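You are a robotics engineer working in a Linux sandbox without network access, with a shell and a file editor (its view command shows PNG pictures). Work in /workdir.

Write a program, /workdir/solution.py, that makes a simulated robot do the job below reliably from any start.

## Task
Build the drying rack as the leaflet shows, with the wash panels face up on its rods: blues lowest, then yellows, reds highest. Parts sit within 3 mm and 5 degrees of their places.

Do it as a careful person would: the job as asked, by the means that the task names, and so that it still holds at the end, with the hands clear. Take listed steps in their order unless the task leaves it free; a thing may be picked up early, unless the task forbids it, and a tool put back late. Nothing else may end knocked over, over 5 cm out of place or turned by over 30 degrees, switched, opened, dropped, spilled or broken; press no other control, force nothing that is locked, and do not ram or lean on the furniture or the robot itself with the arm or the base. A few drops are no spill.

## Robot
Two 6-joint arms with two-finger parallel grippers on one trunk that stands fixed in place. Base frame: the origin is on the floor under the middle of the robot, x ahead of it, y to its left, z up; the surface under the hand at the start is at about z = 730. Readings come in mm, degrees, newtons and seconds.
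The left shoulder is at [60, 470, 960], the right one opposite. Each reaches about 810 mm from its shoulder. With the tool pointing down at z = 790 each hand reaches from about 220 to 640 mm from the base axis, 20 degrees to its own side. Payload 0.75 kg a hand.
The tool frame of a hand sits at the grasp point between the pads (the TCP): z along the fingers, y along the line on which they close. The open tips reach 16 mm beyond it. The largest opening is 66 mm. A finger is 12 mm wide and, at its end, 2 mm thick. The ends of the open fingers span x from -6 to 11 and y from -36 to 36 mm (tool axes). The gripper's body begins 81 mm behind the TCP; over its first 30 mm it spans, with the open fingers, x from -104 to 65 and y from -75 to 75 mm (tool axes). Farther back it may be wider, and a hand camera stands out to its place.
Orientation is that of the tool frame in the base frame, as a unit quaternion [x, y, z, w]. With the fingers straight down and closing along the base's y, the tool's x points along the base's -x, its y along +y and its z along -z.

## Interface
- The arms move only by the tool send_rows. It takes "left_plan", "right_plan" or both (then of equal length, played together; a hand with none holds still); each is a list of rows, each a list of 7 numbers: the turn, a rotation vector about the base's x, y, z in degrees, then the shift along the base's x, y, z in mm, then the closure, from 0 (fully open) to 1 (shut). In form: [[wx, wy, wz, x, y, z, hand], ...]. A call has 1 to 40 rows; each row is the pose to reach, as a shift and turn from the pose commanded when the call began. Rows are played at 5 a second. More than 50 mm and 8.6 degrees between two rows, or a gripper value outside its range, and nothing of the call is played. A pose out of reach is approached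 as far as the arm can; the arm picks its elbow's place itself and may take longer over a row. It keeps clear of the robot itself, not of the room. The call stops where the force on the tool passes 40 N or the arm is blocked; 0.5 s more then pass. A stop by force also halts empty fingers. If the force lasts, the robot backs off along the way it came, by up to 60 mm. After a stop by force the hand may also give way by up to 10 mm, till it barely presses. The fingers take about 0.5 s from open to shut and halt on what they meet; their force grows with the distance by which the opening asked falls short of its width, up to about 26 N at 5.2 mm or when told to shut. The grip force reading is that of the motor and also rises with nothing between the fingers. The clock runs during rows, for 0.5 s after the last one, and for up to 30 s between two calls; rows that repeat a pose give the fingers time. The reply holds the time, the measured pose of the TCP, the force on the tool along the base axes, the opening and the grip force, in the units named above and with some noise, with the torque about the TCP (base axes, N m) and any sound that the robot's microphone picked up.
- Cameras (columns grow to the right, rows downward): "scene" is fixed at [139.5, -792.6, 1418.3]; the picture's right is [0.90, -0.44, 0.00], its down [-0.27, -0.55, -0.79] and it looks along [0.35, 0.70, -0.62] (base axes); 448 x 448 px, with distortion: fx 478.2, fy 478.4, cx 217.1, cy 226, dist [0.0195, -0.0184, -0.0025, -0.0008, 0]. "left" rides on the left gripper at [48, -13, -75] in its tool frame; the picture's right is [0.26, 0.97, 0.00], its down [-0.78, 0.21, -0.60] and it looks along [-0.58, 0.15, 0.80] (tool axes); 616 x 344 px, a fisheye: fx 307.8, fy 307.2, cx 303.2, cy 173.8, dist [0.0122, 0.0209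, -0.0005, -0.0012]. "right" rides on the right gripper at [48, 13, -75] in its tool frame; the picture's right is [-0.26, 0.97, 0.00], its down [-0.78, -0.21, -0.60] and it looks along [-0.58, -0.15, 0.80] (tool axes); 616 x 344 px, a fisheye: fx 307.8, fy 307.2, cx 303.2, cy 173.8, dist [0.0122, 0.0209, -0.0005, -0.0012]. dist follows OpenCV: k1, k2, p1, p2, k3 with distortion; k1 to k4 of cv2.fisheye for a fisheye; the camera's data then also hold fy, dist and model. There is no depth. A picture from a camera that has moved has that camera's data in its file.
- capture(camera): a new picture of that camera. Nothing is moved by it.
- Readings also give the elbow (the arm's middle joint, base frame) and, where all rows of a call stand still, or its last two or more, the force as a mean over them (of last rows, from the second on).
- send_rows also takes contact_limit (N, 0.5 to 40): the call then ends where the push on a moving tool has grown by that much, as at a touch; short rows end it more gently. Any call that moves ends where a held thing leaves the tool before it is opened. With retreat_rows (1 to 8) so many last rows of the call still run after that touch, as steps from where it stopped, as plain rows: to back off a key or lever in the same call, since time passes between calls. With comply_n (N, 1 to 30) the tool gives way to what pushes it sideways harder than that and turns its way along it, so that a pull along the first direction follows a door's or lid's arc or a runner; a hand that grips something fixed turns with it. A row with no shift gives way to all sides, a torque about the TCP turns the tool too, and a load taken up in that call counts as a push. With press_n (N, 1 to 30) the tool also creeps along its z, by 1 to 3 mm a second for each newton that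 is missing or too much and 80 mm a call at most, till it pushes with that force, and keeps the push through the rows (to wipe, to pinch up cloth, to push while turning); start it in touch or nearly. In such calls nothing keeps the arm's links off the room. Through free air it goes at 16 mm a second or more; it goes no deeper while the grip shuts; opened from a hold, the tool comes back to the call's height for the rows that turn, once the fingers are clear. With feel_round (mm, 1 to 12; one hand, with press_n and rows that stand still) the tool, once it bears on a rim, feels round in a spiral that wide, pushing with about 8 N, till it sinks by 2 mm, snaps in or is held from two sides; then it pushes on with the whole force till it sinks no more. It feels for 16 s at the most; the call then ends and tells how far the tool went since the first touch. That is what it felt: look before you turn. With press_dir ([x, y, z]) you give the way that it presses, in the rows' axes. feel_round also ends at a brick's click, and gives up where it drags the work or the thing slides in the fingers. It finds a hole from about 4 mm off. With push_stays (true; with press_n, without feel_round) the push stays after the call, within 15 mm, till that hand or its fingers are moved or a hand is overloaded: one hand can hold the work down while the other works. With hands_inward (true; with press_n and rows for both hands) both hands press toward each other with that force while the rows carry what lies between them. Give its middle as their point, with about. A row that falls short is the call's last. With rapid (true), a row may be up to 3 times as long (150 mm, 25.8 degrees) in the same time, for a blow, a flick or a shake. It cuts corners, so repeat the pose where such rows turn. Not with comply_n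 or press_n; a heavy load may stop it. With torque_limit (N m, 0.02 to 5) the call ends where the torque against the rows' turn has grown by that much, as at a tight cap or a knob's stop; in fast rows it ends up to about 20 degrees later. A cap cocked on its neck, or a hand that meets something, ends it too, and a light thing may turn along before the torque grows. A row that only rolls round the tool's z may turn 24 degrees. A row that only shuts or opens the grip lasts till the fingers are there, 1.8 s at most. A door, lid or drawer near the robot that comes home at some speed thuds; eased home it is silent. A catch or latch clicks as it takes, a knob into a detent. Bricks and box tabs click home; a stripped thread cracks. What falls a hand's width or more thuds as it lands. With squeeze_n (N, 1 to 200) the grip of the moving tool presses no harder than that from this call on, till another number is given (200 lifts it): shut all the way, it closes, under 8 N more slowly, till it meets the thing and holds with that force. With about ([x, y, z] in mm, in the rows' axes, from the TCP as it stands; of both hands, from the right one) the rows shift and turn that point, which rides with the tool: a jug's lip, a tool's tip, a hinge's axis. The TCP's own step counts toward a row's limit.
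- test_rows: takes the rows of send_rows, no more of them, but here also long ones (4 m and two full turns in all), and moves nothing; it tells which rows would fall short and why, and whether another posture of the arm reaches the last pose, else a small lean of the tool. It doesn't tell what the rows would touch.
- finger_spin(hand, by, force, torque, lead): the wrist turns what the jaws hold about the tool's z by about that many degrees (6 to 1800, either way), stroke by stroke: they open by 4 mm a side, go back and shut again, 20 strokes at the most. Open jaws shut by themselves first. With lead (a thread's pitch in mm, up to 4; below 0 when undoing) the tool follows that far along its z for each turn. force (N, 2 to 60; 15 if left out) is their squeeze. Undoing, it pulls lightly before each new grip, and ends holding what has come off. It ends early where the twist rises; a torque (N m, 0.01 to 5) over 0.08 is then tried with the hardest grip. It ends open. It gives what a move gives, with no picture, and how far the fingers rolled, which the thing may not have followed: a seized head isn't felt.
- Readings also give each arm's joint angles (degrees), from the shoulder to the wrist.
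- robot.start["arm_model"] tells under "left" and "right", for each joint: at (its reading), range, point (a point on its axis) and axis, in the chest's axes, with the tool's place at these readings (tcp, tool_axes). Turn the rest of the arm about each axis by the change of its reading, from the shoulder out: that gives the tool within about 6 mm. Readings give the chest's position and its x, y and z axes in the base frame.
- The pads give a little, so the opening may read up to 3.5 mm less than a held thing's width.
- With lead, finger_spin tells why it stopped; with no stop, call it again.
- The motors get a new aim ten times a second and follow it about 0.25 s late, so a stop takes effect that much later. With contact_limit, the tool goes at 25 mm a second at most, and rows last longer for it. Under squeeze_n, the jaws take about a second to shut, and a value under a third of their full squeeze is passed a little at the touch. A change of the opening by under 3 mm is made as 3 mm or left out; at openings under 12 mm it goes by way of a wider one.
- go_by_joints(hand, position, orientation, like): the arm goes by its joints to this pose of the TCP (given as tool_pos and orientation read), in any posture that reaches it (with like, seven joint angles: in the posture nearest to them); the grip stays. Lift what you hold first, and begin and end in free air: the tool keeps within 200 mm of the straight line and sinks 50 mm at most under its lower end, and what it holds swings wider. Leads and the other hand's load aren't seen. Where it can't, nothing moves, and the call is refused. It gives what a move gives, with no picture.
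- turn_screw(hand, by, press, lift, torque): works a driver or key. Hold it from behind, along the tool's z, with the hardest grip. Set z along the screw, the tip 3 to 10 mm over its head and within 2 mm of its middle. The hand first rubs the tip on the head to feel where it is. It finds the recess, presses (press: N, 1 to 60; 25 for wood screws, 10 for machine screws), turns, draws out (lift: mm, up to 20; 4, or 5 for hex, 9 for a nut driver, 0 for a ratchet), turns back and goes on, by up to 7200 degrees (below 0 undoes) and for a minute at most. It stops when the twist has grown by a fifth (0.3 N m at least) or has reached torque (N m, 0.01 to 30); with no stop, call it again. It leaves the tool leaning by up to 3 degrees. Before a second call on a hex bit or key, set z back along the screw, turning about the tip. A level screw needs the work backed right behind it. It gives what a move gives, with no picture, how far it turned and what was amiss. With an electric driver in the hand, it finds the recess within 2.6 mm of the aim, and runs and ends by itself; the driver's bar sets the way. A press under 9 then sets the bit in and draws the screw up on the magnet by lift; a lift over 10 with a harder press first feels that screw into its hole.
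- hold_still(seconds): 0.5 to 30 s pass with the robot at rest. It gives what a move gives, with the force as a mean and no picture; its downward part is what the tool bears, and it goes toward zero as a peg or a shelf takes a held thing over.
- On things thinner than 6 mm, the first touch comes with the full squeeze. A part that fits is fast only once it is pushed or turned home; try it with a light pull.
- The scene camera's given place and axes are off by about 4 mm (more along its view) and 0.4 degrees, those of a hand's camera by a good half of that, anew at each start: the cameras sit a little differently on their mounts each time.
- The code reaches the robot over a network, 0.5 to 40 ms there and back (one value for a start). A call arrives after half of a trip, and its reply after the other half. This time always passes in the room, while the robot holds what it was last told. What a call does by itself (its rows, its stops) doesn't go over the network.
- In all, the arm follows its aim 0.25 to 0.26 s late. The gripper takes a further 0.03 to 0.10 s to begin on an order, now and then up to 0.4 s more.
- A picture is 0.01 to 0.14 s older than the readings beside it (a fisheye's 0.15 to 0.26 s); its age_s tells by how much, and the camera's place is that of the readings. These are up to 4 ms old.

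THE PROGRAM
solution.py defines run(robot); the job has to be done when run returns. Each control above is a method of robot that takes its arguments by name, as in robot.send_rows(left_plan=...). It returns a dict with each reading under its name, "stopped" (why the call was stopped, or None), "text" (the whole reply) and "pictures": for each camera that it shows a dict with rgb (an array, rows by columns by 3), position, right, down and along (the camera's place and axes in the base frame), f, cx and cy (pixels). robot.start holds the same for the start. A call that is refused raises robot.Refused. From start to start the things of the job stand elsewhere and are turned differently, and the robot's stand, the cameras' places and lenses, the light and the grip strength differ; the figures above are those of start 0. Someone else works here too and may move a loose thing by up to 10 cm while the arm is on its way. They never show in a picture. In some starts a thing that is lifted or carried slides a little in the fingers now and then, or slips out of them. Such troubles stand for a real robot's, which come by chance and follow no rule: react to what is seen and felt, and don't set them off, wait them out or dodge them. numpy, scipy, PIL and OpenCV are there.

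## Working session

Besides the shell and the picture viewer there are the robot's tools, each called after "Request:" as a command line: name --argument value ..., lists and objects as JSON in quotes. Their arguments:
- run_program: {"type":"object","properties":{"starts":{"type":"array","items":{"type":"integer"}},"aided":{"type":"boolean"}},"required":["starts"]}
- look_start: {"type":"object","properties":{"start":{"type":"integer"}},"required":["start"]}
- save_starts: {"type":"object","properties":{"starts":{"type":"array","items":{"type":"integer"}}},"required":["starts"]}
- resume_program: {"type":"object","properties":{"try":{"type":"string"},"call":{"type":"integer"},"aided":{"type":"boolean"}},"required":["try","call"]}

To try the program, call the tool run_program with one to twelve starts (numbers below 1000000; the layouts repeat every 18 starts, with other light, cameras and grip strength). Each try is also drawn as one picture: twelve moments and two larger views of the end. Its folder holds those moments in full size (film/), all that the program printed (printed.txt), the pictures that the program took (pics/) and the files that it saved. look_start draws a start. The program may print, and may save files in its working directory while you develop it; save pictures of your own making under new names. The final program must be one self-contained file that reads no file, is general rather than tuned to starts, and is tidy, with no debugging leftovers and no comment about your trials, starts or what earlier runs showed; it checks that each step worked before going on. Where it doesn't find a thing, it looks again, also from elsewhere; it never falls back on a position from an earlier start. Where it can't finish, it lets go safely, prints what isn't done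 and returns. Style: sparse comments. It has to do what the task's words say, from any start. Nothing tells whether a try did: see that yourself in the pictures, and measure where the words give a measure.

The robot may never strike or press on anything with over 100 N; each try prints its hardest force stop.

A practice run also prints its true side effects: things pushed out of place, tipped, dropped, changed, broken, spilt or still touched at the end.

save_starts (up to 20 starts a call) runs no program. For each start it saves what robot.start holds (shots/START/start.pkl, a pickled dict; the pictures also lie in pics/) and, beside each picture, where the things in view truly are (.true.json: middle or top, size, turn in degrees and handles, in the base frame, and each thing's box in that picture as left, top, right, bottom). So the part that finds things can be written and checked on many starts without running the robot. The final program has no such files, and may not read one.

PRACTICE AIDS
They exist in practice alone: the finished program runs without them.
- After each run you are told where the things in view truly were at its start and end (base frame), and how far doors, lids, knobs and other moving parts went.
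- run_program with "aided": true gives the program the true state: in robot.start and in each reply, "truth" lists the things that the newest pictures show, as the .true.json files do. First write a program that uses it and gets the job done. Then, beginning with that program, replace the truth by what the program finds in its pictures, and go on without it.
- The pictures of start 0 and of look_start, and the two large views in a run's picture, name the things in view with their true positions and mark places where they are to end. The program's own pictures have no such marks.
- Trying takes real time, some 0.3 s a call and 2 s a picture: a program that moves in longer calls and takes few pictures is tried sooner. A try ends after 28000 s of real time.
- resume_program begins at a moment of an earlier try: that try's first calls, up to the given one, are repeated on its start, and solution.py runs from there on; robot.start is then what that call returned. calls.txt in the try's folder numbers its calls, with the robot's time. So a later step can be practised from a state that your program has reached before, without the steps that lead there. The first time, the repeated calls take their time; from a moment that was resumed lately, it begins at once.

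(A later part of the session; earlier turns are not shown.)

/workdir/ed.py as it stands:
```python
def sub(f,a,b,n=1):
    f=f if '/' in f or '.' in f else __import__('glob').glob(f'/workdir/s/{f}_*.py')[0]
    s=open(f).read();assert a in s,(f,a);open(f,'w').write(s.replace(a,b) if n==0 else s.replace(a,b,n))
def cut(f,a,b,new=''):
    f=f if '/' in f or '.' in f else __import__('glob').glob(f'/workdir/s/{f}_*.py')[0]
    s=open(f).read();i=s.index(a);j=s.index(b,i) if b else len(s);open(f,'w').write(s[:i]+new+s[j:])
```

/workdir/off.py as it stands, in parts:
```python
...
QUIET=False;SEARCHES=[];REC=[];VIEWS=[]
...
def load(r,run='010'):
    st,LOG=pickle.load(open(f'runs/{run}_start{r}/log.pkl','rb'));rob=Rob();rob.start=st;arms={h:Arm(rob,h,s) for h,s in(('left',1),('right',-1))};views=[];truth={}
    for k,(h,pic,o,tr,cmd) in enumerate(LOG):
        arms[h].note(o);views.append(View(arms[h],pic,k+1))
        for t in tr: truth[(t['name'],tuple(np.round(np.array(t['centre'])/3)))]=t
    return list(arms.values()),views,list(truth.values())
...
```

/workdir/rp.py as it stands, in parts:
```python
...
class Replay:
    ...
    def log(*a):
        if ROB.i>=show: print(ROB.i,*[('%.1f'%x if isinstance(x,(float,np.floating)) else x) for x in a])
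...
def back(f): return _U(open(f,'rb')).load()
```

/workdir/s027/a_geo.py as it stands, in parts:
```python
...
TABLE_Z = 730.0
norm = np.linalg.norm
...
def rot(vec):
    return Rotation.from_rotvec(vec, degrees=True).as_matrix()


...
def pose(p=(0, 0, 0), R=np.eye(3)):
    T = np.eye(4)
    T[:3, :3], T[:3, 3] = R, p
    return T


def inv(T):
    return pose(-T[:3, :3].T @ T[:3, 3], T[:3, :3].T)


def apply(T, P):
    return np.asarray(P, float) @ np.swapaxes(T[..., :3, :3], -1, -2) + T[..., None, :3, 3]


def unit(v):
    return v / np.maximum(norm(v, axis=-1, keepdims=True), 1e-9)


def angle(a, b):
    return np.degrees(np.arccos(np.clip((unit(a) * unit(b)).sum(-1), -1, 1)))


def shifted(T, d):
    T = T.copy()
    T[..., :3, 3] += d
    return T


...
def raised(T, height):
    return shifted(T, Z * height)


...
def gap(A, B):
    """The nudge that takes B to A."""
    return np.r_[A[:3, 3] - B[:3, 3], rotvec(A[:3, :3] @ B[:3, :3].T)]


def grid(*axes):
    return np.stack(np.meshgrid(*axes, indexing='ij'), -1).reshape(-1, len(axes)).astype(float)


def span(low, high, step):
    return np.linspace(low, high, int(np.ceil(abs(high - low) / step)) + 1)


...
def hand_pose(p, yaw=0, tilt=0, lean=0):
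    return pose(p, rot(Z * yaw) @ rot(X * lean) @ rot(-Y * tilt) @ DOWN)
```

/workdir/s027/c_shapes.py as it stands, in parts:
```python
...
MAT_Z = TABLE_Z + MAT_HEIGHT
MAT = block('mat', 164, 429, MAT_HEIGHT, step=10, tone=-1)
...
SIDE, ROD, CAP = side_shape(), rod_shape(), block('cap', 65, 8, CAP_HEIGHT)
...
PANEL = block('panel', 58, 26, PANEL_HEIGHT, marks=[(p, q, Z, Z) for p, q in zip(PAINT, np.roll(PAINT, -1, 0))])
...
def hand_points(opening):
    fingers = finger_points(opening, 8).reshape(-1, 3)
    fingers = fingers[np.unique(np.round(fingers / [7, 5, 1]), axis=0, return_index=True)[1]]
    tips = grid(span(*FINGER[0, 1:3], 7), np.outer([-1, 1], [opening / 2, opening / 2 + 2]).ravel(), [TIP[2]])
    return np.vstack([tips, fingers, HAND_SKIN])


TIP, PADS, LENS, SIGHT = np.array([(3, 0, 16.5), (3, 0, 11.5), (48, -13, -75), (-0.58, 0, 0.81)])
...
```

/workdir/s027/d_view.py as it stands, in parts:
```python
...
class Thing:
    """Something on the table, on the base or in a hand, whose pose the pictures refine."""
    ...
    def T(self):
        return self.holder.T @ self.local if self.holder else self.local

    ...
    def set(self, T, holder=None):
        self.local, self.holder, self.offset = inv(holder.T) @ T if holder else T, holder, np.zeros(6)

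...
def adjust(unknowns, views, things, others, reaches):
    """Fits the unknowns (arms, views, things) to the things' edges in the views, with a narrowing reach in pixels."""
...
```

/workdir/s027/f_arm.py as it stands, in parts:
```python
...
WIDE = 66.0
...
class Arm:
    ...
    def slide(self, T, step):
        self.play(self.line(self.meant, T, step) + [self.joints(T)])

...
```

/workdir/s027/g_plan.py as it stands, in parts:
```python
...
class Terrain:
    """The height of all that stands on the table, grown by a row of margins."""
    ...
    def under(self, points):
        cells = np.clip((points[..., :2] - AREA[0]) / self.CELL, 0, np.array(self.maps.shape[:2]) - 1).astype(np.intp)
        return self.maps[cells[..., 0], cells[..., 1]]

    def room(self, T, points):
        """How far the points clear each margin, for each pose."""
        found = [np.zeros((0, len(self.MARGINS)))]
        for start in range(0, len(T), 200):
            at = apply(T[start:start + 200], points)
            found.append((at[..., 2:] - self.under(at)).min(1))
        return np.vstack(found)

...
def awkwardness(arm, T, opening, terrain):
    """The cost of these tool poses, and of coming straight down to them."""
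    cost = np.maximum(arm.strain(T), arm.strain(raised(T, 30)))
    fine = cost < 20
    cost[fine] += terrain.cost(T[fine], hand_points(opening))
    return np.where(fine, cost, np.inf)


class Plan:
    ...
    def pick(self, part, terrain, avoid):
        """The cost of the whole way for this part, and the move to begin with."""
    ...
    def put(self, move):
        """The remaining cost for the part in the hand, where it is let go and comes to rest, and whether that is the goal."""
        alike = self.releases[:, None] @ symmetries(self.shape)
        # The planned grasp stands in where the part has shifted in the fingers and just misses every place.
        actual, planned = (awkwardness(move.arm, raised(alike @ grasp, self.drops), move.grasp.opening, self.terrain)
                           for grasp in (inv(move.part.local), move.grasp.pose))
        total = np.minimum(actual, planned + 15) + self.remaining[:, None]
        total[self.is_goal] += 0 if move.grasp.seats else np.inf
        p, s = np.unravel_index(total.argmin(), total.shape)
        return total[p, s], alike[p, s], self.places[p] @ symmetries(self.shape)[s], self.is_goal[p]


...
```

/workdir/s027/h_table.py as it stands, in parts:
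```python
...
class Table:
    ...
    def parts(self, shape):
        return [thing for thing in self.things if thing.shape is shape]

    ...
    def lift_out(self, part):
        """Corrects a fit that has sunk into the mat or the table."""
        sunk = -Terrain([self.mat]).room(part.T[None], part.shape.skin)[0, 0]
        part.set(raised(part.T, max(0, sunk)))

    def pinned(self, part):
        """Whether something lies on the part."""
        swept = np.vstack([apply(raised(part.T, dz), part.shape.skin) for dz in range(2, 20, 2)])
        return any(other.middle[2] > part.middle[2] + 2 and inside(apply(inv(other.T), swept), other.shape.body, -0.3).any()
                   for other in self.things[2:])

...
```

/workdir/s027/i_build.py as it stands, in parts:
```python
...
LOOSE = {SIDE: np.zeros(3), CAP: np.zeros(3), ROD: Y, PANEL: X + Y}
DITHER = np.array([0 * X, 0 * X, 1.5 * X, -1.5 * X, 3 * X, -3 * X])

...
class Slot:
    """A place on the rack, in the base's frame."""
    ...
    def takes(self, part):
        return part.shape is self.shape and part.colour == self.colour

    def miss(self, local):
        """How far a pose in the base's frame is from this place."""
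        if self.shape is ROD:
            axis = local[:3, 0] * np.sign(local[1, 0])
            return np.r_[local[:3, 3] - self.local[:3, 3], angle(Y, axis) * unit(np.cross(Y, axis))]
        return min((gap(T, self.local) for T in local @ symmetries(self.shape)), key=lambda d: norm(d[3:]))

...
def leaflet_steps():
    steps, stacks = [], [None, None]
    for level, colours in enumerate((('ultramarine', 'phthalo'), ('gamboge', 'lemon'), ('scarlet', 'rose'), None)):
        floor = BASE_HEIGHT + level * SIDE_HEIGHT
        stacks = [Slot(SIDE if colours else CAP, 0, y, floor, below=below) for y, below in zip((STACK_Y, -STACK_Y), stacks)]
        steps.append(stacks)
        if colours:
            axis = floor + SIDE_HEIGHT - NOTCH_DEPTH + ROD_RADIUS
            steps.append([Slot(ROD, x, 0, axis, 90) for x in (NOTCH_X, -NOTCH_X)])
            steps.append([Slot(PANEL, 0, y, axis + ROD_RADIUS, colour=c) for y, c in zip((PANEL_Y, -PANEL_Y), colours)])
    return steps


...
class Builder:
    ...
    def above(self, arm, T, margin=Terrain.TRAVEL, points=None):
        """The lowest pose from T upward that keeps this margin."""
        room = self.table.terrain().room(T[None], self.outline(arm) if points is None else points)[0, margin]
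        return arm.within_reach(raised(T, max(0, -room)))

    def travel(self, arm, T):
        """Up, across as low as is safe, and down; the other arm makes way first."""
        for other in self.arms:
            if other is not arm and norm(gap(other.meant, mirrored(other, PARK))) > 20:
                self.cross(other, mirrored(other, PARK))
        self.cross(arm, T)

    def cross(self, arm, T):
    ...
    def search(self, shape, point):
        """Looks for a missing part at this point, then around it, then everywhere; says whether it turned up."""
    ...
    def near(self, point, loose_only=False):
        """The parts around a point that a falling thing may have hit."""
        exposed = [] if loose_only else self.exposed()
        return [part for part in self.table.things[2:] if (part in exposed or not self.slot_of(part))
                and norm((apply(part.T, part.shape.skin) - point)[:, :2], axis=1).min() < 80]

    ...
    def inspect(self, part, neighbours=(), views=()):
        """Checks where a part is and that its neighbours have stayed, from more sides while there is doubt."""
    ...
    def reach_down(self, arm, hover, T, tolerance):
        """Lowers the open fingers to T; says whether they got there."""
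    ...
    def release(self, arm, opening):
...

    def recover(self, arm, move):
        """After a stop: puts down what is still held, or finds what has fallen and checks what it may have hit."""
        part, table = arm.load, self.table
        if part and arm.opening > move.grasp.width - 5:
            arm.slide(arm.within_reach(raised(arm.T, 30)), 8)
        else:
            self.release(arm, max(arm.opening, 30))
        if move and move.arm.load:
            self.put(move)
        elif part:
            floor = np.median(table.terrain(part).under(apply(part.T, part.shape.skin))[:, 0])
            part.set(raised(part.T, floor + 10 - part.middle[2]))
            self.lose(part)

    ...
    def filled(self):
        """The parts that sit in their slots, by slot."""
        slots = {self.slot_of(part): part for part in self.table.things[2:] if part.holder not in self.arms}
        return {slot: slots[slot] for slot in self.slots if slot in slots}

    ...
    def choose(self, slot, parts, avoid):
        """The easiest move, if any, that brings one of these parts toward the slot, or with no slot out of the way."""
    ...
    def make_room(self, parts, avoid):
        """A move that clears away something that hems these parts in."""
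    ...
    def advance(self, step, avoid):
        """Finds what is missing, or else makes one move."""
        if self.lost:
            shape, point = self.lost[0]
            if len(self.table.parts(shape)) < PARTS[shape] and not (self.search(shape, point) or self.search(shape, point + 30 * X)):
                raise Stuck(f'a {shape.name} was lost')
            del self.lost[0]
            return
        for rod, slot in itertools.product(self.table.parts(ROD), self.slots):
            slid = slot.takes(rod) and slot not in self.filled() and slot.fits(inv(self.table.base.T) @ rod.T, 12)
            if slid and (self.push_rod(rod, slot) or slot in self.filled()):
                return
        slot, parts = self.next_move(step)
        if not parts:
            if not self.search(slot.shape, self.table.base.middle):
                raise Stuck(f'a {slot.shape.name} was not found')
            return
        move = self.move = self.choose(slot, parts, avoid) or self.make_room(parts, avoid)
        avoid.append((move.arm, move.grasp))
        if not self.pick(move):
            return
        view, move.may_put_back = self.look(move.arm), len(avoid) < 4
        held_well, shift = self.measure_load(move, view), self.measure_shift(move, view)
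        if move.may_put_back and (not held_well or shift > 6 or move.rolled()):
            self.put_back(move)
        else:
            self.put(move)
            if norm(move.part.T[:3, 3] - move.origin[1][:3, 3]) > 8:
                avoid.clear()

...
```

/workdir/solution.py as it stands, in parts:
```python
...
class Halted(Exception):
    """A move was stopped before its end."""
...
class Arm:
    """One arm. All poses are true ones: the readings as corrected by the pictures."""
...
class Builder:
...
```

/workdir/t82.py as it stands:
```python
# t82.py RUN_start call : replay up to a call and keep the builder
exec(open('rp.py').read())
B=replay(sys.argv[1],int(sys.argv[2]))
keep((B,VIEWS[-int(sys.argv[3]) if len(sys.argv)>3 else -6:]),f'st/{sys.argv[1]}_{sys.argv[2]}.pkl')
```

```bash
cd /workdir && export OMP_NUM_THREADS=1 && cat > t91.py <<'EOF'
exec(open('rp.py').read())
for f in sys.argv[1:]:
    B,V=back(f'st/027_start{f}_9999.pkl');tb=B.table;views=[v for v,_ in V]
    F=B.filled();QUIET=True
    def rep(tag): print(f,tag,*['%s%+.1f'%(p.shape.name[0],s.miss(p.local)[0]) for s,p in F.items()],tb.base.T[:2,3])
    rep('online')
    was={p:p.local for p in tb.things};sl={v:v.slack for v in views}
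    for n,dv in ((8,(0.4,0.12)),(8,(2,1)),(14,(2,1))):
        vs=views[-n:]
        for p in was: p.local=was[p];p.offset=np.zeros(6)
        for v in vs: v.slack=sl[v];v.offset=np.zeros(6);v.doubt=np.repeat(dv,3)
        for p in F.values(): p.doubt=(2,2,0.1,0.1,0.1,1.5)
        tb.base.doubt=(2,2,.05,.02,.02,1)
        P=[p for p in F.values() if p.since<=vs[-3].number]
        adjust(vs+[tb.base]+P,vs,tb.things,tb.things,(4,3,2,2,2))
        rep(f'BA{n} {dv}')
        if dv[0]>1 and n==8: print(np.array([v.slack for v in vs]))
EOF
python t91.py 88 94
```

```text
88 online s+1.0 s+0.9 r-0.2 r+0.1 p-0.9 p+0.7 s+1.0 s+1.4 r+0.1 r-0.0 p+0.0 p-1.1 s+0.5 s+0.7 r+0.2 r-0.2 p+0.8 p-0.6 c+1.5 c+1.1 [601.9 -41.3]
88 BA8 (0.4, 0.12) s+0.2 s+0.2 r-0.1 r-0.5 p-2.0 p-0.2 s-0.6 s-0.0 r-1.6 r-1.6 p-1.3 p-1.9 s-0.7 s-0.0 r-1.3 r-1.4 p-0.4 p-1.7 c+0.4 c+0.2 [602.8 -41.2]
88 BA8 (2, 1) s+0.2 s+0.2 r-0.1 r-0.6 p-2.0 p-0.2 s-0.4 s-0.0 r-1.6 r-1.7 p-1.4 p-1.9 s-0.9 s-0.1 r-1.5 r-1.5 p-0.4 p-1.7 c+0.1 c+0.1 [602.7 -40.8]
[[-0.3  0.  -0.5 -0.2  0.1 -0.2]
 [-0.3  0.   0.5 -0.1  0.1 -0.1]
 [-0.2  0.3  0.5 -0.1  0.1 -0.1]
 [-0.1  0.7 -0.2 -0.1 -0.1 -0. ]
 [-0.4 -0.   0.  -0.1  0.1 -0.1]
 [-0.2  0.4  0.  -0.1 -0.2  0. ]
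 [-0.3 -0.1  0.3 -0.1  0.1 -0. ]
 [-0.   0.6 -0.3 -0.1 -0.1  0. ]]
88 BA14 (2, 1) s+0.2 s+0.1 r-0.7 r-0.9 p-2.1 p-0.4 s-0.4 s-0.1 r-1.7 r-1.6 p-1.4 p-2.1 s-0.3 s-0.1 r-1.2 r-1.7 p-0.7 p-1.8 c+0.3 c+0.0 [602.6 -40.8]
94 online s+0.8 s+0.3 r-0.4 r-0.1 p+0.1 p+0.2 s+0.9 s+1.1 r-0.2 r-0.4 p+0.8 p+0.2 s+0.1 s+0.8 r-0.7 r-0.5 p+0.2 p-0.6 c+0.3 c+0.9 [603.1 -44.1]
94 BA8 (0.4, 0.12) s+0.3 s+0.4 r-0.5 r-0.8 p-0.4 p-0.5 s+0.1 s-0.0 r-0.7 r-1.0 p-0.5 p-0.7 s-0.3 s-0.2 r-1.9 r-2.0 p-0.2 p-1.2 c-0.7 c-0.0 [603.9 -44.4]
94 BA8 (2, 1) s+0.3 s+0.5 r-0.5 r-0.9 p-0.5 p-0.5 s-0.0 s-0.1 r-0.8 r-1.1 p-0.6 p-0.8 s-0.4 s-0.3 r-1.9 r-2.2 p-0.3 p-1.3 c-1.3 c-0.2 [603.5 -43.9]
[[-0.5  0.6 -0.8 -0.1  0.2 -0.1]
 [-0.8  0.2  0.4 -0.   0.  -0.2]
 [-0.7  0.5  0.3 -0.1  0.1 -0.1]
 [-0.6  0.3 -0.9 -0.  -0.4  0.1]
 [-0.2  0.8  1.2  0.  -0.  -0.1]
 [-0.8  0.4 -1.1  0.  -0.3  0. ]
 [-0.6  0.4 -0.5 -0.1 -0.  -0.2]
 [-0.6  0.6 -1.2  0.1 -0.2 -0. ]]
94 BA14 (2, 1) s+0.3 s+0.3 r-0.4 r-1.2 p-0.6 p-0.7 s-0.1 s-0.2 r-0.7 r-1.1 p-0.7 p-1.0 s-0.4 s-0.4 r-1.7 r-2.0 p-0.5 p-1.4 c-0.5 c-0.4 [603.7 -44. ]
```

```bash
cd /workdir && export OMP_NUM_THREADS=1 && (SRC=s027 python t82.py 027_start118 547 > o1.txt 2>&1 &) ; sed -n 1,92p s/g_plan.py; cat s/c_shapes.py | sed -n 60,139p
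```

```text
# ---------------------------------------------------------------- planning

class Terrain:
    """The height of all that stands on the table, grown by a row of margins."""
    CELL = 2.0
    # Margin beside and above things, and the cost of breaking it.
    MARGINS = np.array([(0, 0, np.inf), (3, 0, 25), (5, 2.5, 4), (10, 5, 1), (16, 5, 0.5), (20, 18, 0.2)])
    TOUCH, SWAY, TRAVEL = 0, 4, 5

    def __init__(self, things):
        height = np.full(((AREA[1] - AREA[0]) / self.CELL).astype(int), TABLE_Z, np.float32)
        boxes = [corners for thing in things for corners in apply(thing.T, thing.shape.corners)]
        for corners in sorted(boxes, key=lambda corners: corners[:, 2].max()):
            cells = np.round(((corners[:, :2] - AREA[0]) / self.CELL - 0.5) * 16).astype(np.int32)
            cv2.fillConvexPoly(height, cv2.convexHull(cells[:, ::-1].copy()), corners[:, 2].max(), shift=4)
        discs = [cv2.getStructuringElement(cv2.MORPH_ELLIPSE, (2 * int(r / self.CELL) + 1,) * 2) for r in self.MARGINS[:, 0]]
        self.maps = np.dstack([cv2.dilate(height, disc) + np.float32(lift) for disc, lift in zip(discs, self.MARGINS[:, 1])])
        self.maps[..., self.TRAVEL] = np.maximum(self.maps[..., self.TRAVEL], MAT_Z + SIDE_HEIGHT + PEG_HEIGHT + 6)

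    def under(self, points):
        cells = np.clip((points[..., :2] - AREA[0]) / self.CELL, 0, np.array(self.maps.shape[:2]) - 1).astype(np.intp)
        return self.maps[cells[..., 0], cells[..., 1]]

    def room(self, T, points):
        """How far the points clear each margin, for each pose."""
        found = [np.zeros((0, len(self.MARGINS)))]
        for start in range(0, len(T), 200):
            at = apply(T[start:start + 200], points)
            found.append((at[..., 2:] - self.under(at)).min(1))
        return np.vstack(found)

    def cost(self, T, points):
        return np.where(self.room(T, points) < 0, self.MARGINS[:, 2], 0).max(1)


class Grasp:
    """A pose of the tool in a part's frame, with the finger tips `bite` past the point of contact."""

    def __init__(self, R, contact, bite, width, opening, cost, seats=True, press=0.0):
        self.pose, self.contact = pose(contact, R) @ pose(Z * bite - TIP), pose(contact)
        self.width, self.opening, self.cost, self.seats, self.press = width, opening, cost, seats, press
        self.leeway = min(1, (opening - width) / 9)


@functools.cache
def grasps(shape):
    """Across the thickness, with an offset and a tilt; also those that stand a side up or tip a cap over."""
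    # Width, height of the contact, bite, offsets, and openings with their costs.
    width, z, deep, offsets, openings = {
        SIDE: (16, 27, 9, (0, 14, -14, 45, -45, -58), {38: 0, 26: 1.5}),
        CAP: (16, 11, 7, (0, 20, -20, 40, -40, -56), {38: 0, 26: 1.5}),
        ROD: (10, 0, 6.5, (0, 25, -25, 50, -50, -85), {28: 0, 19: 3}),
        PANEL: (52, 1.5, 6.5, (0, 14, -14, 49, -49), {WIDE: 0, 60: 2})}[shape]
    turns = [(x, 0, tilt) for x in offsets for tilt in (0, 12, -12, 22, -22, -32, -42)] + [(0, 180, 0)] * (shape is PANEL)
    found = []
    for (x, yaw, tilt), opening in itertools.product(turns, openings):
        R, cost = rot(Z * yaw) @ rot(Y * tilt) @ DOWN, (x / 25) ** 2 + openings[opening] + yaw / 180
        found.append(Grasp(R, (x, 0, z), deep, width, opening, cost))
        # What lies flat on the mat is taken with the lowest corners of the tips touching it.
        shallow = (z - shape.low[2] - 0.6 - np.ptp(FINGER[0, 1:3]) / 2 * abs(R[2, 0])) / -R[2, 2]
        if shape in STANDS and (abs(x) < 30 or x == offsets[-1]):
            found.append(Grasp(R, (x, 0, z), shallow, width, opening, cost + 5 + abs(tilt) / 8, press=1.0 * (shape is PANEL) + 0.5))
    if shape is SIDE:
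        found += [Grasp(rot(X * roll) @ rot(Z * 90) @ DOWN, (0, 0, 31.5), 4, 45, 50, 7, seats=False)
                  for roll in (0, 25, -25, 38, -38, 45, -45, 52, -52)]
        found += [Grasp(rot(X * roll) @ rot(Y * tilt) @ DOWN, (x, 0, 18), 3, SIDE_HEIGHT, 50, 2 + abs(x) / 20, seats=False)
                  for roll, tilt, x in grid((90, -90), (0, 20, -20, -33, -45), (0, 17, -17))]
    if shape is CAP:
        found += [Grasp(rot(X * roll) @ rot(Y * tilt) @ DOWN, (x, 0, 9), -1.5, 16 if roll == 180 else CAP_HEIGHT, 26, 2 + abs(x) / 12, seats=False)
                  for roll, tilt, x in grid((90, -90, 180), (0, -18, -36), (0, 25, -25, -50))]
    return [grasp for grasp in found if not inside(apply(inv(grasp.pose), shape.skin), HAND, 6).any()]


def inside(points, boxes, margin):
    return ((points[:, None] > boxes[:, 0] - margin) & (points[:, None] < boxes[:, 1] + margin)).all(2).any(1)


@functools.cache
def symmetries(shape):
    yaws, rolls = (0,) if shape is PANEL else (0, 180), (0, 12, -12, 24, -24) if shape is ROD else (0,)
    return np.array([pose(R=rot(Z * yaw) @ rot(X * roll)) for yaw in yaws for roll in rolls])


def awkwardness(arm, T, opening, terrain):
    """The cost of these tool poses, and of coming straight down to them."""
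    cost = np.maximum(arm.strain(T), arm.strain(raised(T, 30)))
    fine = cost < 20
    cost[fine] += terrain.cost(T[fine], hand_points(opening))
    return np.where(fine, cost, np.inf)


class Plan:

def ring_edges(centre, axis, radius, count):
    spoke = unit(np.cross(axis, Y))
    corners = [centre + radius * rot(axis * a) @ spoke for a in np.linspace(0, 360, count + 1)]
    return [(p, q, axis, unit(p + q - 2 * centre)) for p, q in zip(corners, corners[1:])]


def block(name, x, y, z, feet=0, marks=(), **more):
    edges = prism_edges([(-x, feet), (x, feet), (x, z), (-x, z)], y)
    return Shape(name, [((-x, -y, 0), (x, y, z))], edges + list(marks), **more)


def peg(x, y, z):
    return np.array([x, y, z]), np.array([x, y, z + PEG_HEIGHT - 1.5]), 4.0


def side_shape():
    top, floor, inner, outer = SIDE_HEIGHT, SIDE_HEIGHT - NOTCH_DEPTH, NOTCH_X - 5.5, NOTCH_X + 5.5
    right = [(65, 0), (65, top), (outer, top), (outer, floor), (inner, floor), (inner, top)]
    boxes = [((-65, -8, 0), (65, 8, floor))]
    boxes += [((a, -8, floor - 1), (b, 8, top)) for a, b in ((-65, -outer), (-inner, inner), (outer, 65))]
    return Shape('side', boxes, prism_edges(right + [(-x, z) for x, z in right[::-1]], 8),
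                 pegs=[peg(x, 0, top) for x in (-PEG_X, PEG_X)])


def rod_shape():
    ends = [X * x for x in (-106, 106)]
    rims = ring_edges(ends[0], -X, 4.7, 24) + ring_edges(ends[1], X, 4.7, 24)
    return Shape('rod', [((-106, -4.3, -4.3), (106, 4.3, 4.3))], rims, rounds=[(*ends, 4.4)], slop=0.9, contrast=(0.75, 0.62))


def toward_margin(points):
    """For points on the edges of a panel's face: the way to its white margin."""
    on_rim = (np.abs(points[:, :2]) > PANEL.high[:2] - 0.1).any(1)
    return points * [1, 1, 0] * (np.where(on_rim, -1, 1) * (points[:, 2] > PANEL_HEIGHT - 0.1))[:, None]


MAT_HEIGHT, BASE_HEIGHT, SIDE_HEIGHT, CAP_HEIGHT, PANEL_HEIGHT, PEG_HEIGHT = 12.0, 17.5, 36.0, 18.0, 3.0, 10.0
PEG_X, NOTCH_X, NOTCH_DEPTH, ROD_RADIUS, STACK_Y, PANEL_Y = 52.0, 28.0, 11.0, 5.0, 90.0, 36.0
MAT_Z = TABLE_Z + MAT_HEIGHT
MAT = block('mat', 164, 429, MAT_HEIGHT, step=10, tone=-1)
BASE = block('base', 70, 110, BASE_HEIGHT, feet=2, step=5, tone=1,
             pegs=[peg(x, y, BASE_HEIGHT) for x in (-PEG_X, PEG_X) for y in (-STACK_Y, STACK_Y)])
SIDE, ROD, CAP = side_shape(), rod_shape(), block('cap', 65, 8, CAP_HEIGHT)
PAINT = np.insert([(-54.5, -22.4), (45.5, -22.4), (45.5, 22.4), (-54.5, 22.4)], 2, PANEL_HEIGHT, axis=1)
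PANEL = block('panel', 58, 26, PANEL_HEIGHT, marks=[(p, q, Z, Z) for p, q in zip(PAINT, np.roll(PAINT, -1, 0))])
LEAFLET_WIDTH, LEAFLET_LEAN = 420, 22.0
LEAFLET = Shape('leaflet', [((np.tan(np.radians(LEAFLET_LEAN)) * z - 12, -LEAFLET_WIDTH / 2 - 15, 0), (240, LEAFLET_WIDTH / 2 + 15, z))
                            for z in range(20, 300, 20)])
BODY = Shape('body', [((0, -700, 0), (183, 700, 841))])
# What rods and panels first lie on, and how high it holds them.
STANDS = {ROD: (Shape('cradles', [((x - 7, -11, -11), (x + 7, 11, 0)) for x in (-80, 80)]), 6.5),
          PANEL: (Shape('bars', [((x - 5, -28, -10), (x + 5, 28, 0)) for x in (-38, 38)]), 10.0)}

# Cross-sections of a finger: z, x from, x to, and y from, y to beyond half the opening.
FINGER = np.array([(16.5, -3.5, 9.5, 0, 2), (-30, -20, 20, 3, 22.5), (-45, -25, 24, 4, 27.5),
                   (-58, -29, 30, 4.5, 30.5), (-76, -29, 29, 4.5, 32)])


def finger_points(opening, step, grow=0.0):
    """Points round each cross-section: finger, section, point, xyz."""
    z = span(FINGER[0, 0], FINGER[-1, 0], step)
    x0, x1, y0, y1 = [np.interp(-z, -FINGER[:, 0], FINGER[:, k])[:, None] + grow * (-1) ** k for k in range(1, 5)]
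    u, v = np.array([p for p in grid(span(0, 1, 0.2), span(0, 1, 0.34)) if 0 in p or 1 in p]).T
    points = np.stack(np.broadcast_arrays(x0 + u * (x1 - x0), opening / 2 + y0 + v * (y1 - y0), z[:, None] + grow), -1)
    return np.stack([points, points * [1, -1, 1]])


@functools.lru_cache(None)
def hand_points(opening):
    fingers = finger_points(opening, 8).reshape(-1, 3)
    fingers = fingers[np.unique(np.round(fingers / [7, 5, 1]), axis=0, return_index=True)[1]]
    tips = grid(span(*FINGER[0, 1:3], 7), np.outer([-1, 1], [opening / 2, opening / 2 + 2]).ravel(), [TIP[2]])
    return np.vstack([tips, fingers, HAND_SKIN])


TIP, PADS, LENS, SIGHT = np.array([(3, 0, 16.5), (3, 0, 11.5), (48, -13, -75), (-0.58, 0, 0.81)])
HAND = np.array([((-30, -76, -110), (30, 76, -72)), ((40, -25, -93), (66, 25, -69)),
                 ((-112, -22, -150), (-40, 22, -89)), ((-45, -45, -230), (45, 45, -110))], float)
HAND_SKIN = np.vstack([box_points(*box, step) for box, step in zip(HAND, (15, 13, 20, 30))])
```

```bash
cd /workdir && export OMP_NUM_THREADS=1 && cat s/a_geo.py | sed -n 1,91p | grep -n -A6 "def hand_pose\|def about\|def span\|def grid\|def nudged\|def raised\|def shifted" | head -70; sed -n 1,58p s/c_shapes.py | grep -n "skin\|middle\|self.body\|self.low"; ls st/027*
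```

```text
51:def shifted(T, d):
52-    T = T.copy()
53-    T[..., :3, 3] += d
54-    return T
55-
56-
57:def nudged(T, d):
58-    """T shifted by d[:3] and turned about its own origin by d[3:], in the outer axes."""
59-    return pose(T[:3, 3] + d[:3], rot(d[3:]) @ T[:3, :3])
60-
61-
62:def raised(T, height):
63-    return shifted(T, Z * height)
64-
65-
66:def about(point, turn):
67-    """The motion that turns about this point."""
68-    return pose(point, rot(turn)) @ pose(-np.asarray(point))
69-
70-
71-def gap(A, B):
72-    """The nudge that takes B to A."""
--
76:def grid(*axes):
77-    return np.stack(np.meshgrid(*axes, indexing='ij'), -1).reshape(-1, len(axes)).astype(float)
78-
79-
80:def span(low, high, step):
81-    return np.linspace(low, high, int(np.ceil(abs(high - low) / step)) + 1)
82-
83-
84-def wrapped(degrees):
85-    return (degrees + 180) % 360 - 180
86-
--
88:def hand_pose(p, yaw=0, tilt=0, lean=0):
89-    return pose(p, rot(Z * yaw) @ rot(X * lean) @ rot(-Y * tilt) @ DOWN)
90-
91-
9:        self.body = np.array(boxes, float)
11:        self.low, self.high = self.body[:, 0].min(0), self.body[:, 1].max(0)
12:        self.middle, self.radius = (self.low + self.high) / 2, norm(self.high - self.low) / 2 + 6
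22:    def skin(self):
st/027_start88_9999.pkl
st/027_start94_9999.pkl
```

```bash
cd /workdir && export OMP_NUM_THREADS=1 && cat > e20.py <<'EOF'
from ed import *
sub('h', """        sunk = -Terrain([self.mat]).room(part.T[None], part.shape.skin)[0, 0]
        part.set(raised(part.T, max(0, sunk)))
""", """        points = apply(part.T, part.shape.skin)
        over_mat = (np.abs(apply(inv(self.mat.T), points)[:, :2]) < MAT.high[:2] - 4).all(1)
        part.set(raised(part.T, max(0, (np.where(over_mat, MAT_Z, TABLE_Z) - points[:, 2]).max())))
""")
sub('g', "planned + 15", "planned + 6")
sub('g', """class Plan:
""", '''def sweeps(part, terrain):
    """The free straight ways to push a part along the ground: the point to push at, the way, its length and the pose at its end."""
    shape, points = part.shape, apply(part.T, part.shape.skin)
    floor = MAT_Z if points[:, 2].min() > MAT_Z - 4 else TABLE_Z
    if points[:, 2].min() > floor + 4:
        return
    up = max(np.vstack([part.T[:3, 1:3].T, -part.T[:3, 1:3].T]), key=lambda axis: axis[2])
    flat = pose(part.T[:3, 3], rot(angle(up, Z) * unit(np.cross(up, Z))) @ part.T[:3, :3])
    flat = raised(flat, floor - apply(flat, shape.skin)[:, 2].min())
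    core = shape.middle + (shape.skin - shape.middle) * np.maximum(1 - 2.5 / (shape.high - shape.middle), 0)
    for turn in grid(range(0, 360, 90), (0, 15, -15)).sum(1):
        way = rot(Z * turn) @ flat[:3, 0]
        ahead, aside = np.array([way, np.cross(Z, way)]) @ (points - part.middle).T
        rear = part.middle * [1, 1, 0] + Z * floor + way * ahead[np.abs(aside) < 6].min()
        for length in range(10, 160, 10):
            if terrain.room(shifted(part.T, way * length)[None], core)[0, Terrain.TOUCH] < 0:
                break
            end = shifted(flat, way * length)
            if length % 30 == 0 and np.abs(terrain.under(apply(end, core))[:, 0] - floor).max() < 1:
                yield rear, way, length, end


class Plan:
''')
sub('i', """DITHER = """, """# Seen from the robot's side, a panel seems this much farther away than it is.
PANEL_BIAS = 0.6
DITHER = """)
sub('i', "Slot(PANEL, 0, y,", "Slot(PANEL, PANEL_BIAS, y,")
sub('i', """    def recover(self, arm, move):
""", '''    def sweep(self, part, slot):
        """Pushes a hemmed-in part with shut fingers to where it can be gripped; says whether there was a way."""
        terrain, crowded, found = self.table.terrain(part), self.table.terrain(), []
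        plan = self.plan([part], slot, True, part.T)
        hands = np.array([hand_pose(Z, *turn) @ pose(-TIP) for turn in grid(span(-90, 90, 30), span(-40, 20, 20), span(-40, 40, 20))])
        hands = raised(hands, 6 - apply(hands, hand_points(0))[..., 2:].min(1))
        for rear, way, length, end in sweeps(part, terrain):
            onward = plan.pick(Thing(part.shape, end), terrain, [])[0] + length / 30
            for arm in self.arms if onward < 50 else []:
                cost = np.max([awkwardness(arm, shifted(hands, rear + way * ahead), 0, terrain if ahead > -12 else crowded)
                               for ahead in span(-12, length, 12)], 0)
                found.append((cost.min() + onward, arm, shifted(hands[cost.argmin()], rear - 12 * way - 7 * Z), way, length, end))
        cost, arm, T, way, length, end = min(found, key=lambda entry: entry[0], default=[np.inf] * 6)
        log('sweep', cost, len(found), *([arm.name, T[:3, 3], T[:3, 2], way, length] if found else []))  # dev
        if cost > 60:
            return False
        hover, arm.asked = self.above(arm, T, Terrain.SWAY, hand_points(0)), 0
        self.travel(arm, self.above(arm, hover, points=hand_points(WIDE)))
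        if self.reach_down(arm, hover, T, 1.3):
            for ahead in (length + 12, length + 6):
                arm.slide(shifted(T, way * ahead), 6)
                log('  swept', gap(arm.T, arm.meant))  # dev
            part.set(end)
            part.since = self.table.pictures + 1
        self.release(arm, 0)
        self.inspect(part, [other for other in self.near(part.middle) if other is not part])
        return True

    def recover(self, arm, move):
''')
sub('i', """        move = self.move = self.choose(slot, parts, avoid) or self.make_room(parts, avoid)
""", """        move = self.choose(slot, parts, avoid)
        if not move and any(self.sweep(part, slot) for part in parts if not self.table.pinned(part)):
            return
        move = self.move = move or self.make_room(parts, avoid)
""")
EOF
python e20.py; sleep 45; ls st/027*; cat > t92.py <<'EOF'
exec(open('rp.py').read())
B,V=back('st/027_start118_547.pkl');tb=B.table
p=[t for t in tb.parts(PANEL) if t.colour=='lemon'][0];slot=[s for s in B.slots if s.takes(p)][0]
for r,w,l,e in sweeps(p,tb.terrain(p)): print(r,w,l)
t0=time.time()
try: print(B.sweep(p,slot))
except AttributeError as e: print('moves',time.time()-t0,e)
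EOF
python t92.py
```

```text
st/027_start88_9999.pkl
st/027_start94_9999.pklTraceback (most recent call last):
  File "/workdir/t92.py", line 2, in <module>
    B,V=back('st/027_start118_547.pkl');tb=B.table
        ~~~~^^^^^^^^^^^^^^^^^^^^^^^^^^^
  File "<string>", line 45, in back
FileNotFoundError: [Errno 2] No such file or directory: 'st/027_start118_547.pkl'
```

```bash
cd /workdir && export OMP_NUM_THREADS=1 && cat o1.txt | tail -5; pgrep -af t82; sleep 30; ls st/027*; ls st/027_start118_547.pkl && python t92.py
```

```text
st/027_start118_547.pkl
st/027_start88_9999.pkl
st/027_start94_9999.pkl
st/027_start118_547.pkl
[390.4 -59.5 742. ] [ 1.   0.2 -0. ] 30
[507.1 -45.2 742. ] [-1.  0. -0.] 30
[507.3 -60.9 742. ] [-1.   0.3 -0. ] 30
sweep inf 0
False
```

```bash
cd /workdir && export OMP_NUM_THREADS=1 && cat > t92.py <<'EOF'
exec(open('rp.py').read())
B,V=back('st/027_start118_547.pkl');tb=B.table
p=[t for t in tb.parts(PANEL) if t.colour=='lemon'][0];slot=[s for s in B.slots if s.takes(p)][0]
B.travel=None
for gone in (min(tb.parts(CAP),key=lambda c:norm(c.middle-p.middle)),[t for t in tb.parts(PANEL) if t.colour=='rose'][0]):
    tb.things.remove(gone);print('without',gone.middle)
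    print([(tuple(w[:2].round(1).tolist()),l) for r,w,l,e in sweeps(p,tb.terrain(p))])
    t0=time.time()
    try: print(B.sweep(p,slot))
    except TypeError as e: print('moves',time.time()-t0,e)
EOF
python t92.py
```

```text
without [338.3  21.1 751. ]
[((1.0, 0.2), 30), ((-1.0, 0.0), 30), ((-1.0, 0.0), 60), ((-1.0, 0.0), 90), ((-1.0, 0.0), 120), ((-1.0, 0.0), 150), ((-1.0, 0.3), 30)]
sweep inf 0
False
without [313.8 -96.7 753.5]
[((1.0, 0.2), 30), ((-1.0, 0.0), 30), ((-1.0, 0.0), 60), ((-1.0, 0.0), 90), ((-1.0, 0.0), 120), ((-1.0, 0.0), 150), ((-1.0, 0.3), 30)]
sweep 22.7 12 right [517.7 -47.8 759.8] [ 0.2  0.3 -0.9] [-1.  0. -0.] 120
moves 7.473963022232056 'NoneType' object is not callable
```

```bash
cd /workdir && cat p025.txt | head -40; cat > t93.py <<'EOF'
import re,glob,collections
n=0;C=collections.Counter()
for d in sorted(glob.glob('runs/02[0-7]_start*')):
    if d[5:8] in('021','023'): continue
    try: L=open(d+'/log.txt').read().split('\n')
    except: continue
    n+=1;out=[]
    for i,l in enumerate(L):
        if 'STOPPED' in l and 'held' in l:
            prev=[x for x in L[:i] if re.search(r' (gripped|to|put|settle|caged|in hand|scan) ',x)][-1].split()[1]
            kind=re.search(r'(side|rod|panel|cap)',[x for x in L[i:] if ' search ' in x][0]).group(1) if any(' search ' in x for x in L[i:]) else '?'
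            out.append(kind+':'+prev);C[kind,prev]+=1
    if out: print(d[5:],*out,'|',open(d+'/printed.txt').read()[:30].strip())
print(n,sorted(C.items()))
EOF
python t93.py | tail -45
```

```text
_adv=Builder.advance
def advance(self,step,avoid):
    if step[0].shape is CAP and not hasattr(self,'faked') and len(self.table.parts(CAP))==2:
        self.faked=True;caps=self.table.parts(CAP);k=int(abs(self.table.mat.T[0,3])*1000)
        a,b=caps[k%2],caps[1-k%2]
        a.local=a.local@about(CAP.middle,X*(90,-90)[k//2%2]);a.fake=1;b.shift=(22,-22,40,-40)[k//4%4];log('FAKE',a.middle,b.shift)
    return _adv(self,step,avoid)
Builder.advance=advance
_fr=fit_roll
def fit_roll(cap,views,others):
    if not getattr(cap,'fake',0): _fr(cap,views,others);log('  roll',cap.T[:3,2])
_seen=Builder.seen
def seen(self,part,views):
    v=_seen(self,part,views)
    if v and getattr(part,'shift',0) and len(views)==1 and self.move.part is part:
        part.local=part.local@pose(X*part.shift);log('SHIFT',part.shift);part.shift=0
    return v
Builder.seen=seen
_rel=Builder.release
def release(self,arm,opening):
    if arm.load: arm.load.fake=0
    return _rel(self,arm,opening)
Builder.release=release
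020_start37 side:gripped rod:to rod:to | Stopped: a rod is out of reach
020_start45 side:to side:to side:to rod:to rod:to ?:to | Stopped: the parts would not s
020_start50 rod:to | 
020_start51 rod:gripped | 
022_start45 side:to side:gripped | 
024_start58 rod:to | 
024_start59 rod:to rod:gripped side:gripped cap:to cap:to | Stopped: a panel was not found
024_start60 side:gripped rod:to side:to | 
024_start65 cap:to cap:to cap:gripped cap:to cap:to | Stopped: the base was lost. No
025_start68 cap:to | 
026_start77 side:to rod:to | 
026_start78 side:settle side:to rod:to | 
026_start89 side:to | Stopped: a side was not found.
027_start107 panel:to rod:to side:to side:gripped cap:gripped | 
027_start118 side:to rod:gripped panel:to | Stopped: a panel is out of rea
027_start88 panel:in | 
027_start90 rod:to | 
027_start92 rod:to | 
027_start95 side:to | 
60 [(('?', 'to'), 1), (('cap', 'gripped'), 2), (('cap', 'to'), 7), (('panel', 'in'), 1), (('panel', 'to'), 2), (('rod', 'gripped'), 3), (('rod', 'to'), 13), (('side', 'gripped'), 5), (('side', 'settle'), 1), (('side', 'to'), 11)]
```

```bash
cd /workdir && cat mk.py && cat > p028.txt <<'EOF'
RNG=[None]
_lift=Builder.lift
def lift(self,move):
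    if RNG[0] is None: RNG[0]=np.random.default_rng(int(abs(self.table.mat.T[0,3])*1e4))
    ok=_lift(self,move)
    move.part.due=RNG[0].random()<{PANEL:0.45,CAP:0.4}.get(move.part.shape,0.22)
    return ok
Builder.lift=lift
_play=Arm.play
def play(self,path):
    if not(self.load and len(path)>9 and getattr(self.load,'due',0)): return _play(self,path)
    self.load.due=0
    k=int(RNG[0].integers(2,len(path)-2));robot=self.robot;name=self.name;wide=max(0,1-(self.opening+16)/66)
    class R:
        def send_rows(s,**kw):
            for r in kw[name+'_plan'][-3:]: r[6]=wide
            return robot.send_rows(**kw)
    self.robot=R()
    try: _play(self,path[:k+2])
    finally: self.robot=robot
    log('STOPPED fake: held',self.load.shape.name,self.load.middle,self.load.middle-self.load_base())
    _play(self,[self.goal]*3);self.asked=0.;_play(self,[self.goal]*5)
    raise Halted(self,'fake')
Arm.play=play
_init=Builder.__init__
def init(self,robot):
    _init(self,robot)
    for a in self.arms: a.load_base=lambda: self.table.base.middle
Builder.__init__=init
EOF
python mk.py dev "$(cat p028.txt)" && rm -rf s028 && cp -r s s028 && python -c "import ast;ast.parse(open('solution.py').read())"
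```

```text
# mk.py dev [patch code] | final
import sys,glob,re
src=''.join(open(f).read() for f in sorted(glob.glob('/workdir/s/*.py')))
if sys.argv[1]=='final':
    src=''.join(l for l in src.splitlines(True) if not l.rstrip().endswith('# dev'))
else:
    src+='''

import pickle,collections,traceback,time as _t
np.set_printoptions(precision=1,suppress=True,linewidth=220)
VIEWS=collections.deque(maxlen=1);SEARCHES=collections.deque(maxlen=0);REC=[];LOGF=None
def log(*a):
    print(len(REC),*[('%.1f'%x if isinstance(x,(float,np.floating)) else x) for x in a],file=LOGF,flush=True)
def _slim(o):
    o=dict(o)
    if 'pictures' in o: o['pictures']={k:{a:b for a,b in p.items() if a!='rgb'} for k,p in o['pictures'].items()}
    return o
class _Rec:
    def __init__(s,r): s.r=r;s.start=r.start;s.Refused=r.Refused
    def __getattr__(s,n):
        def f(**k):
            o=getattr(s.r,n)(**k);REC.append((n,k,_slim(o)))
            if o.get('stopped'): log('STOPPED',o['stopped'])
            if 'sound' in o.get('text','').lower() or 'thud' in o.get('text',''): log('SOUND',[l for l in o['text'].splitlines() if 'sound' in l.lower() or 'thud' in l])
            return o
        return f
_run=run
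def run(robot):
    global LOGF
    LOGF=open('log.txt','w');t0=_t.process_time()
    try: _run(_Rec(robot))
    except Exception: log(traceback.format_exc());print(traceback.format_exc()[-300:])
    pickle.dump((_slim(robot.start),REC),open('rec.pkl','wb'));log('cpu',_t.process_time()-t0)
'''+(sys.argv[2] if len(sys.argv)>2 else '')+'\n'
open('/workdir/solution.py','w').write(src);compile(src,'s','exec');print(len(src.splitlines()),'lines')
2041 lines
```

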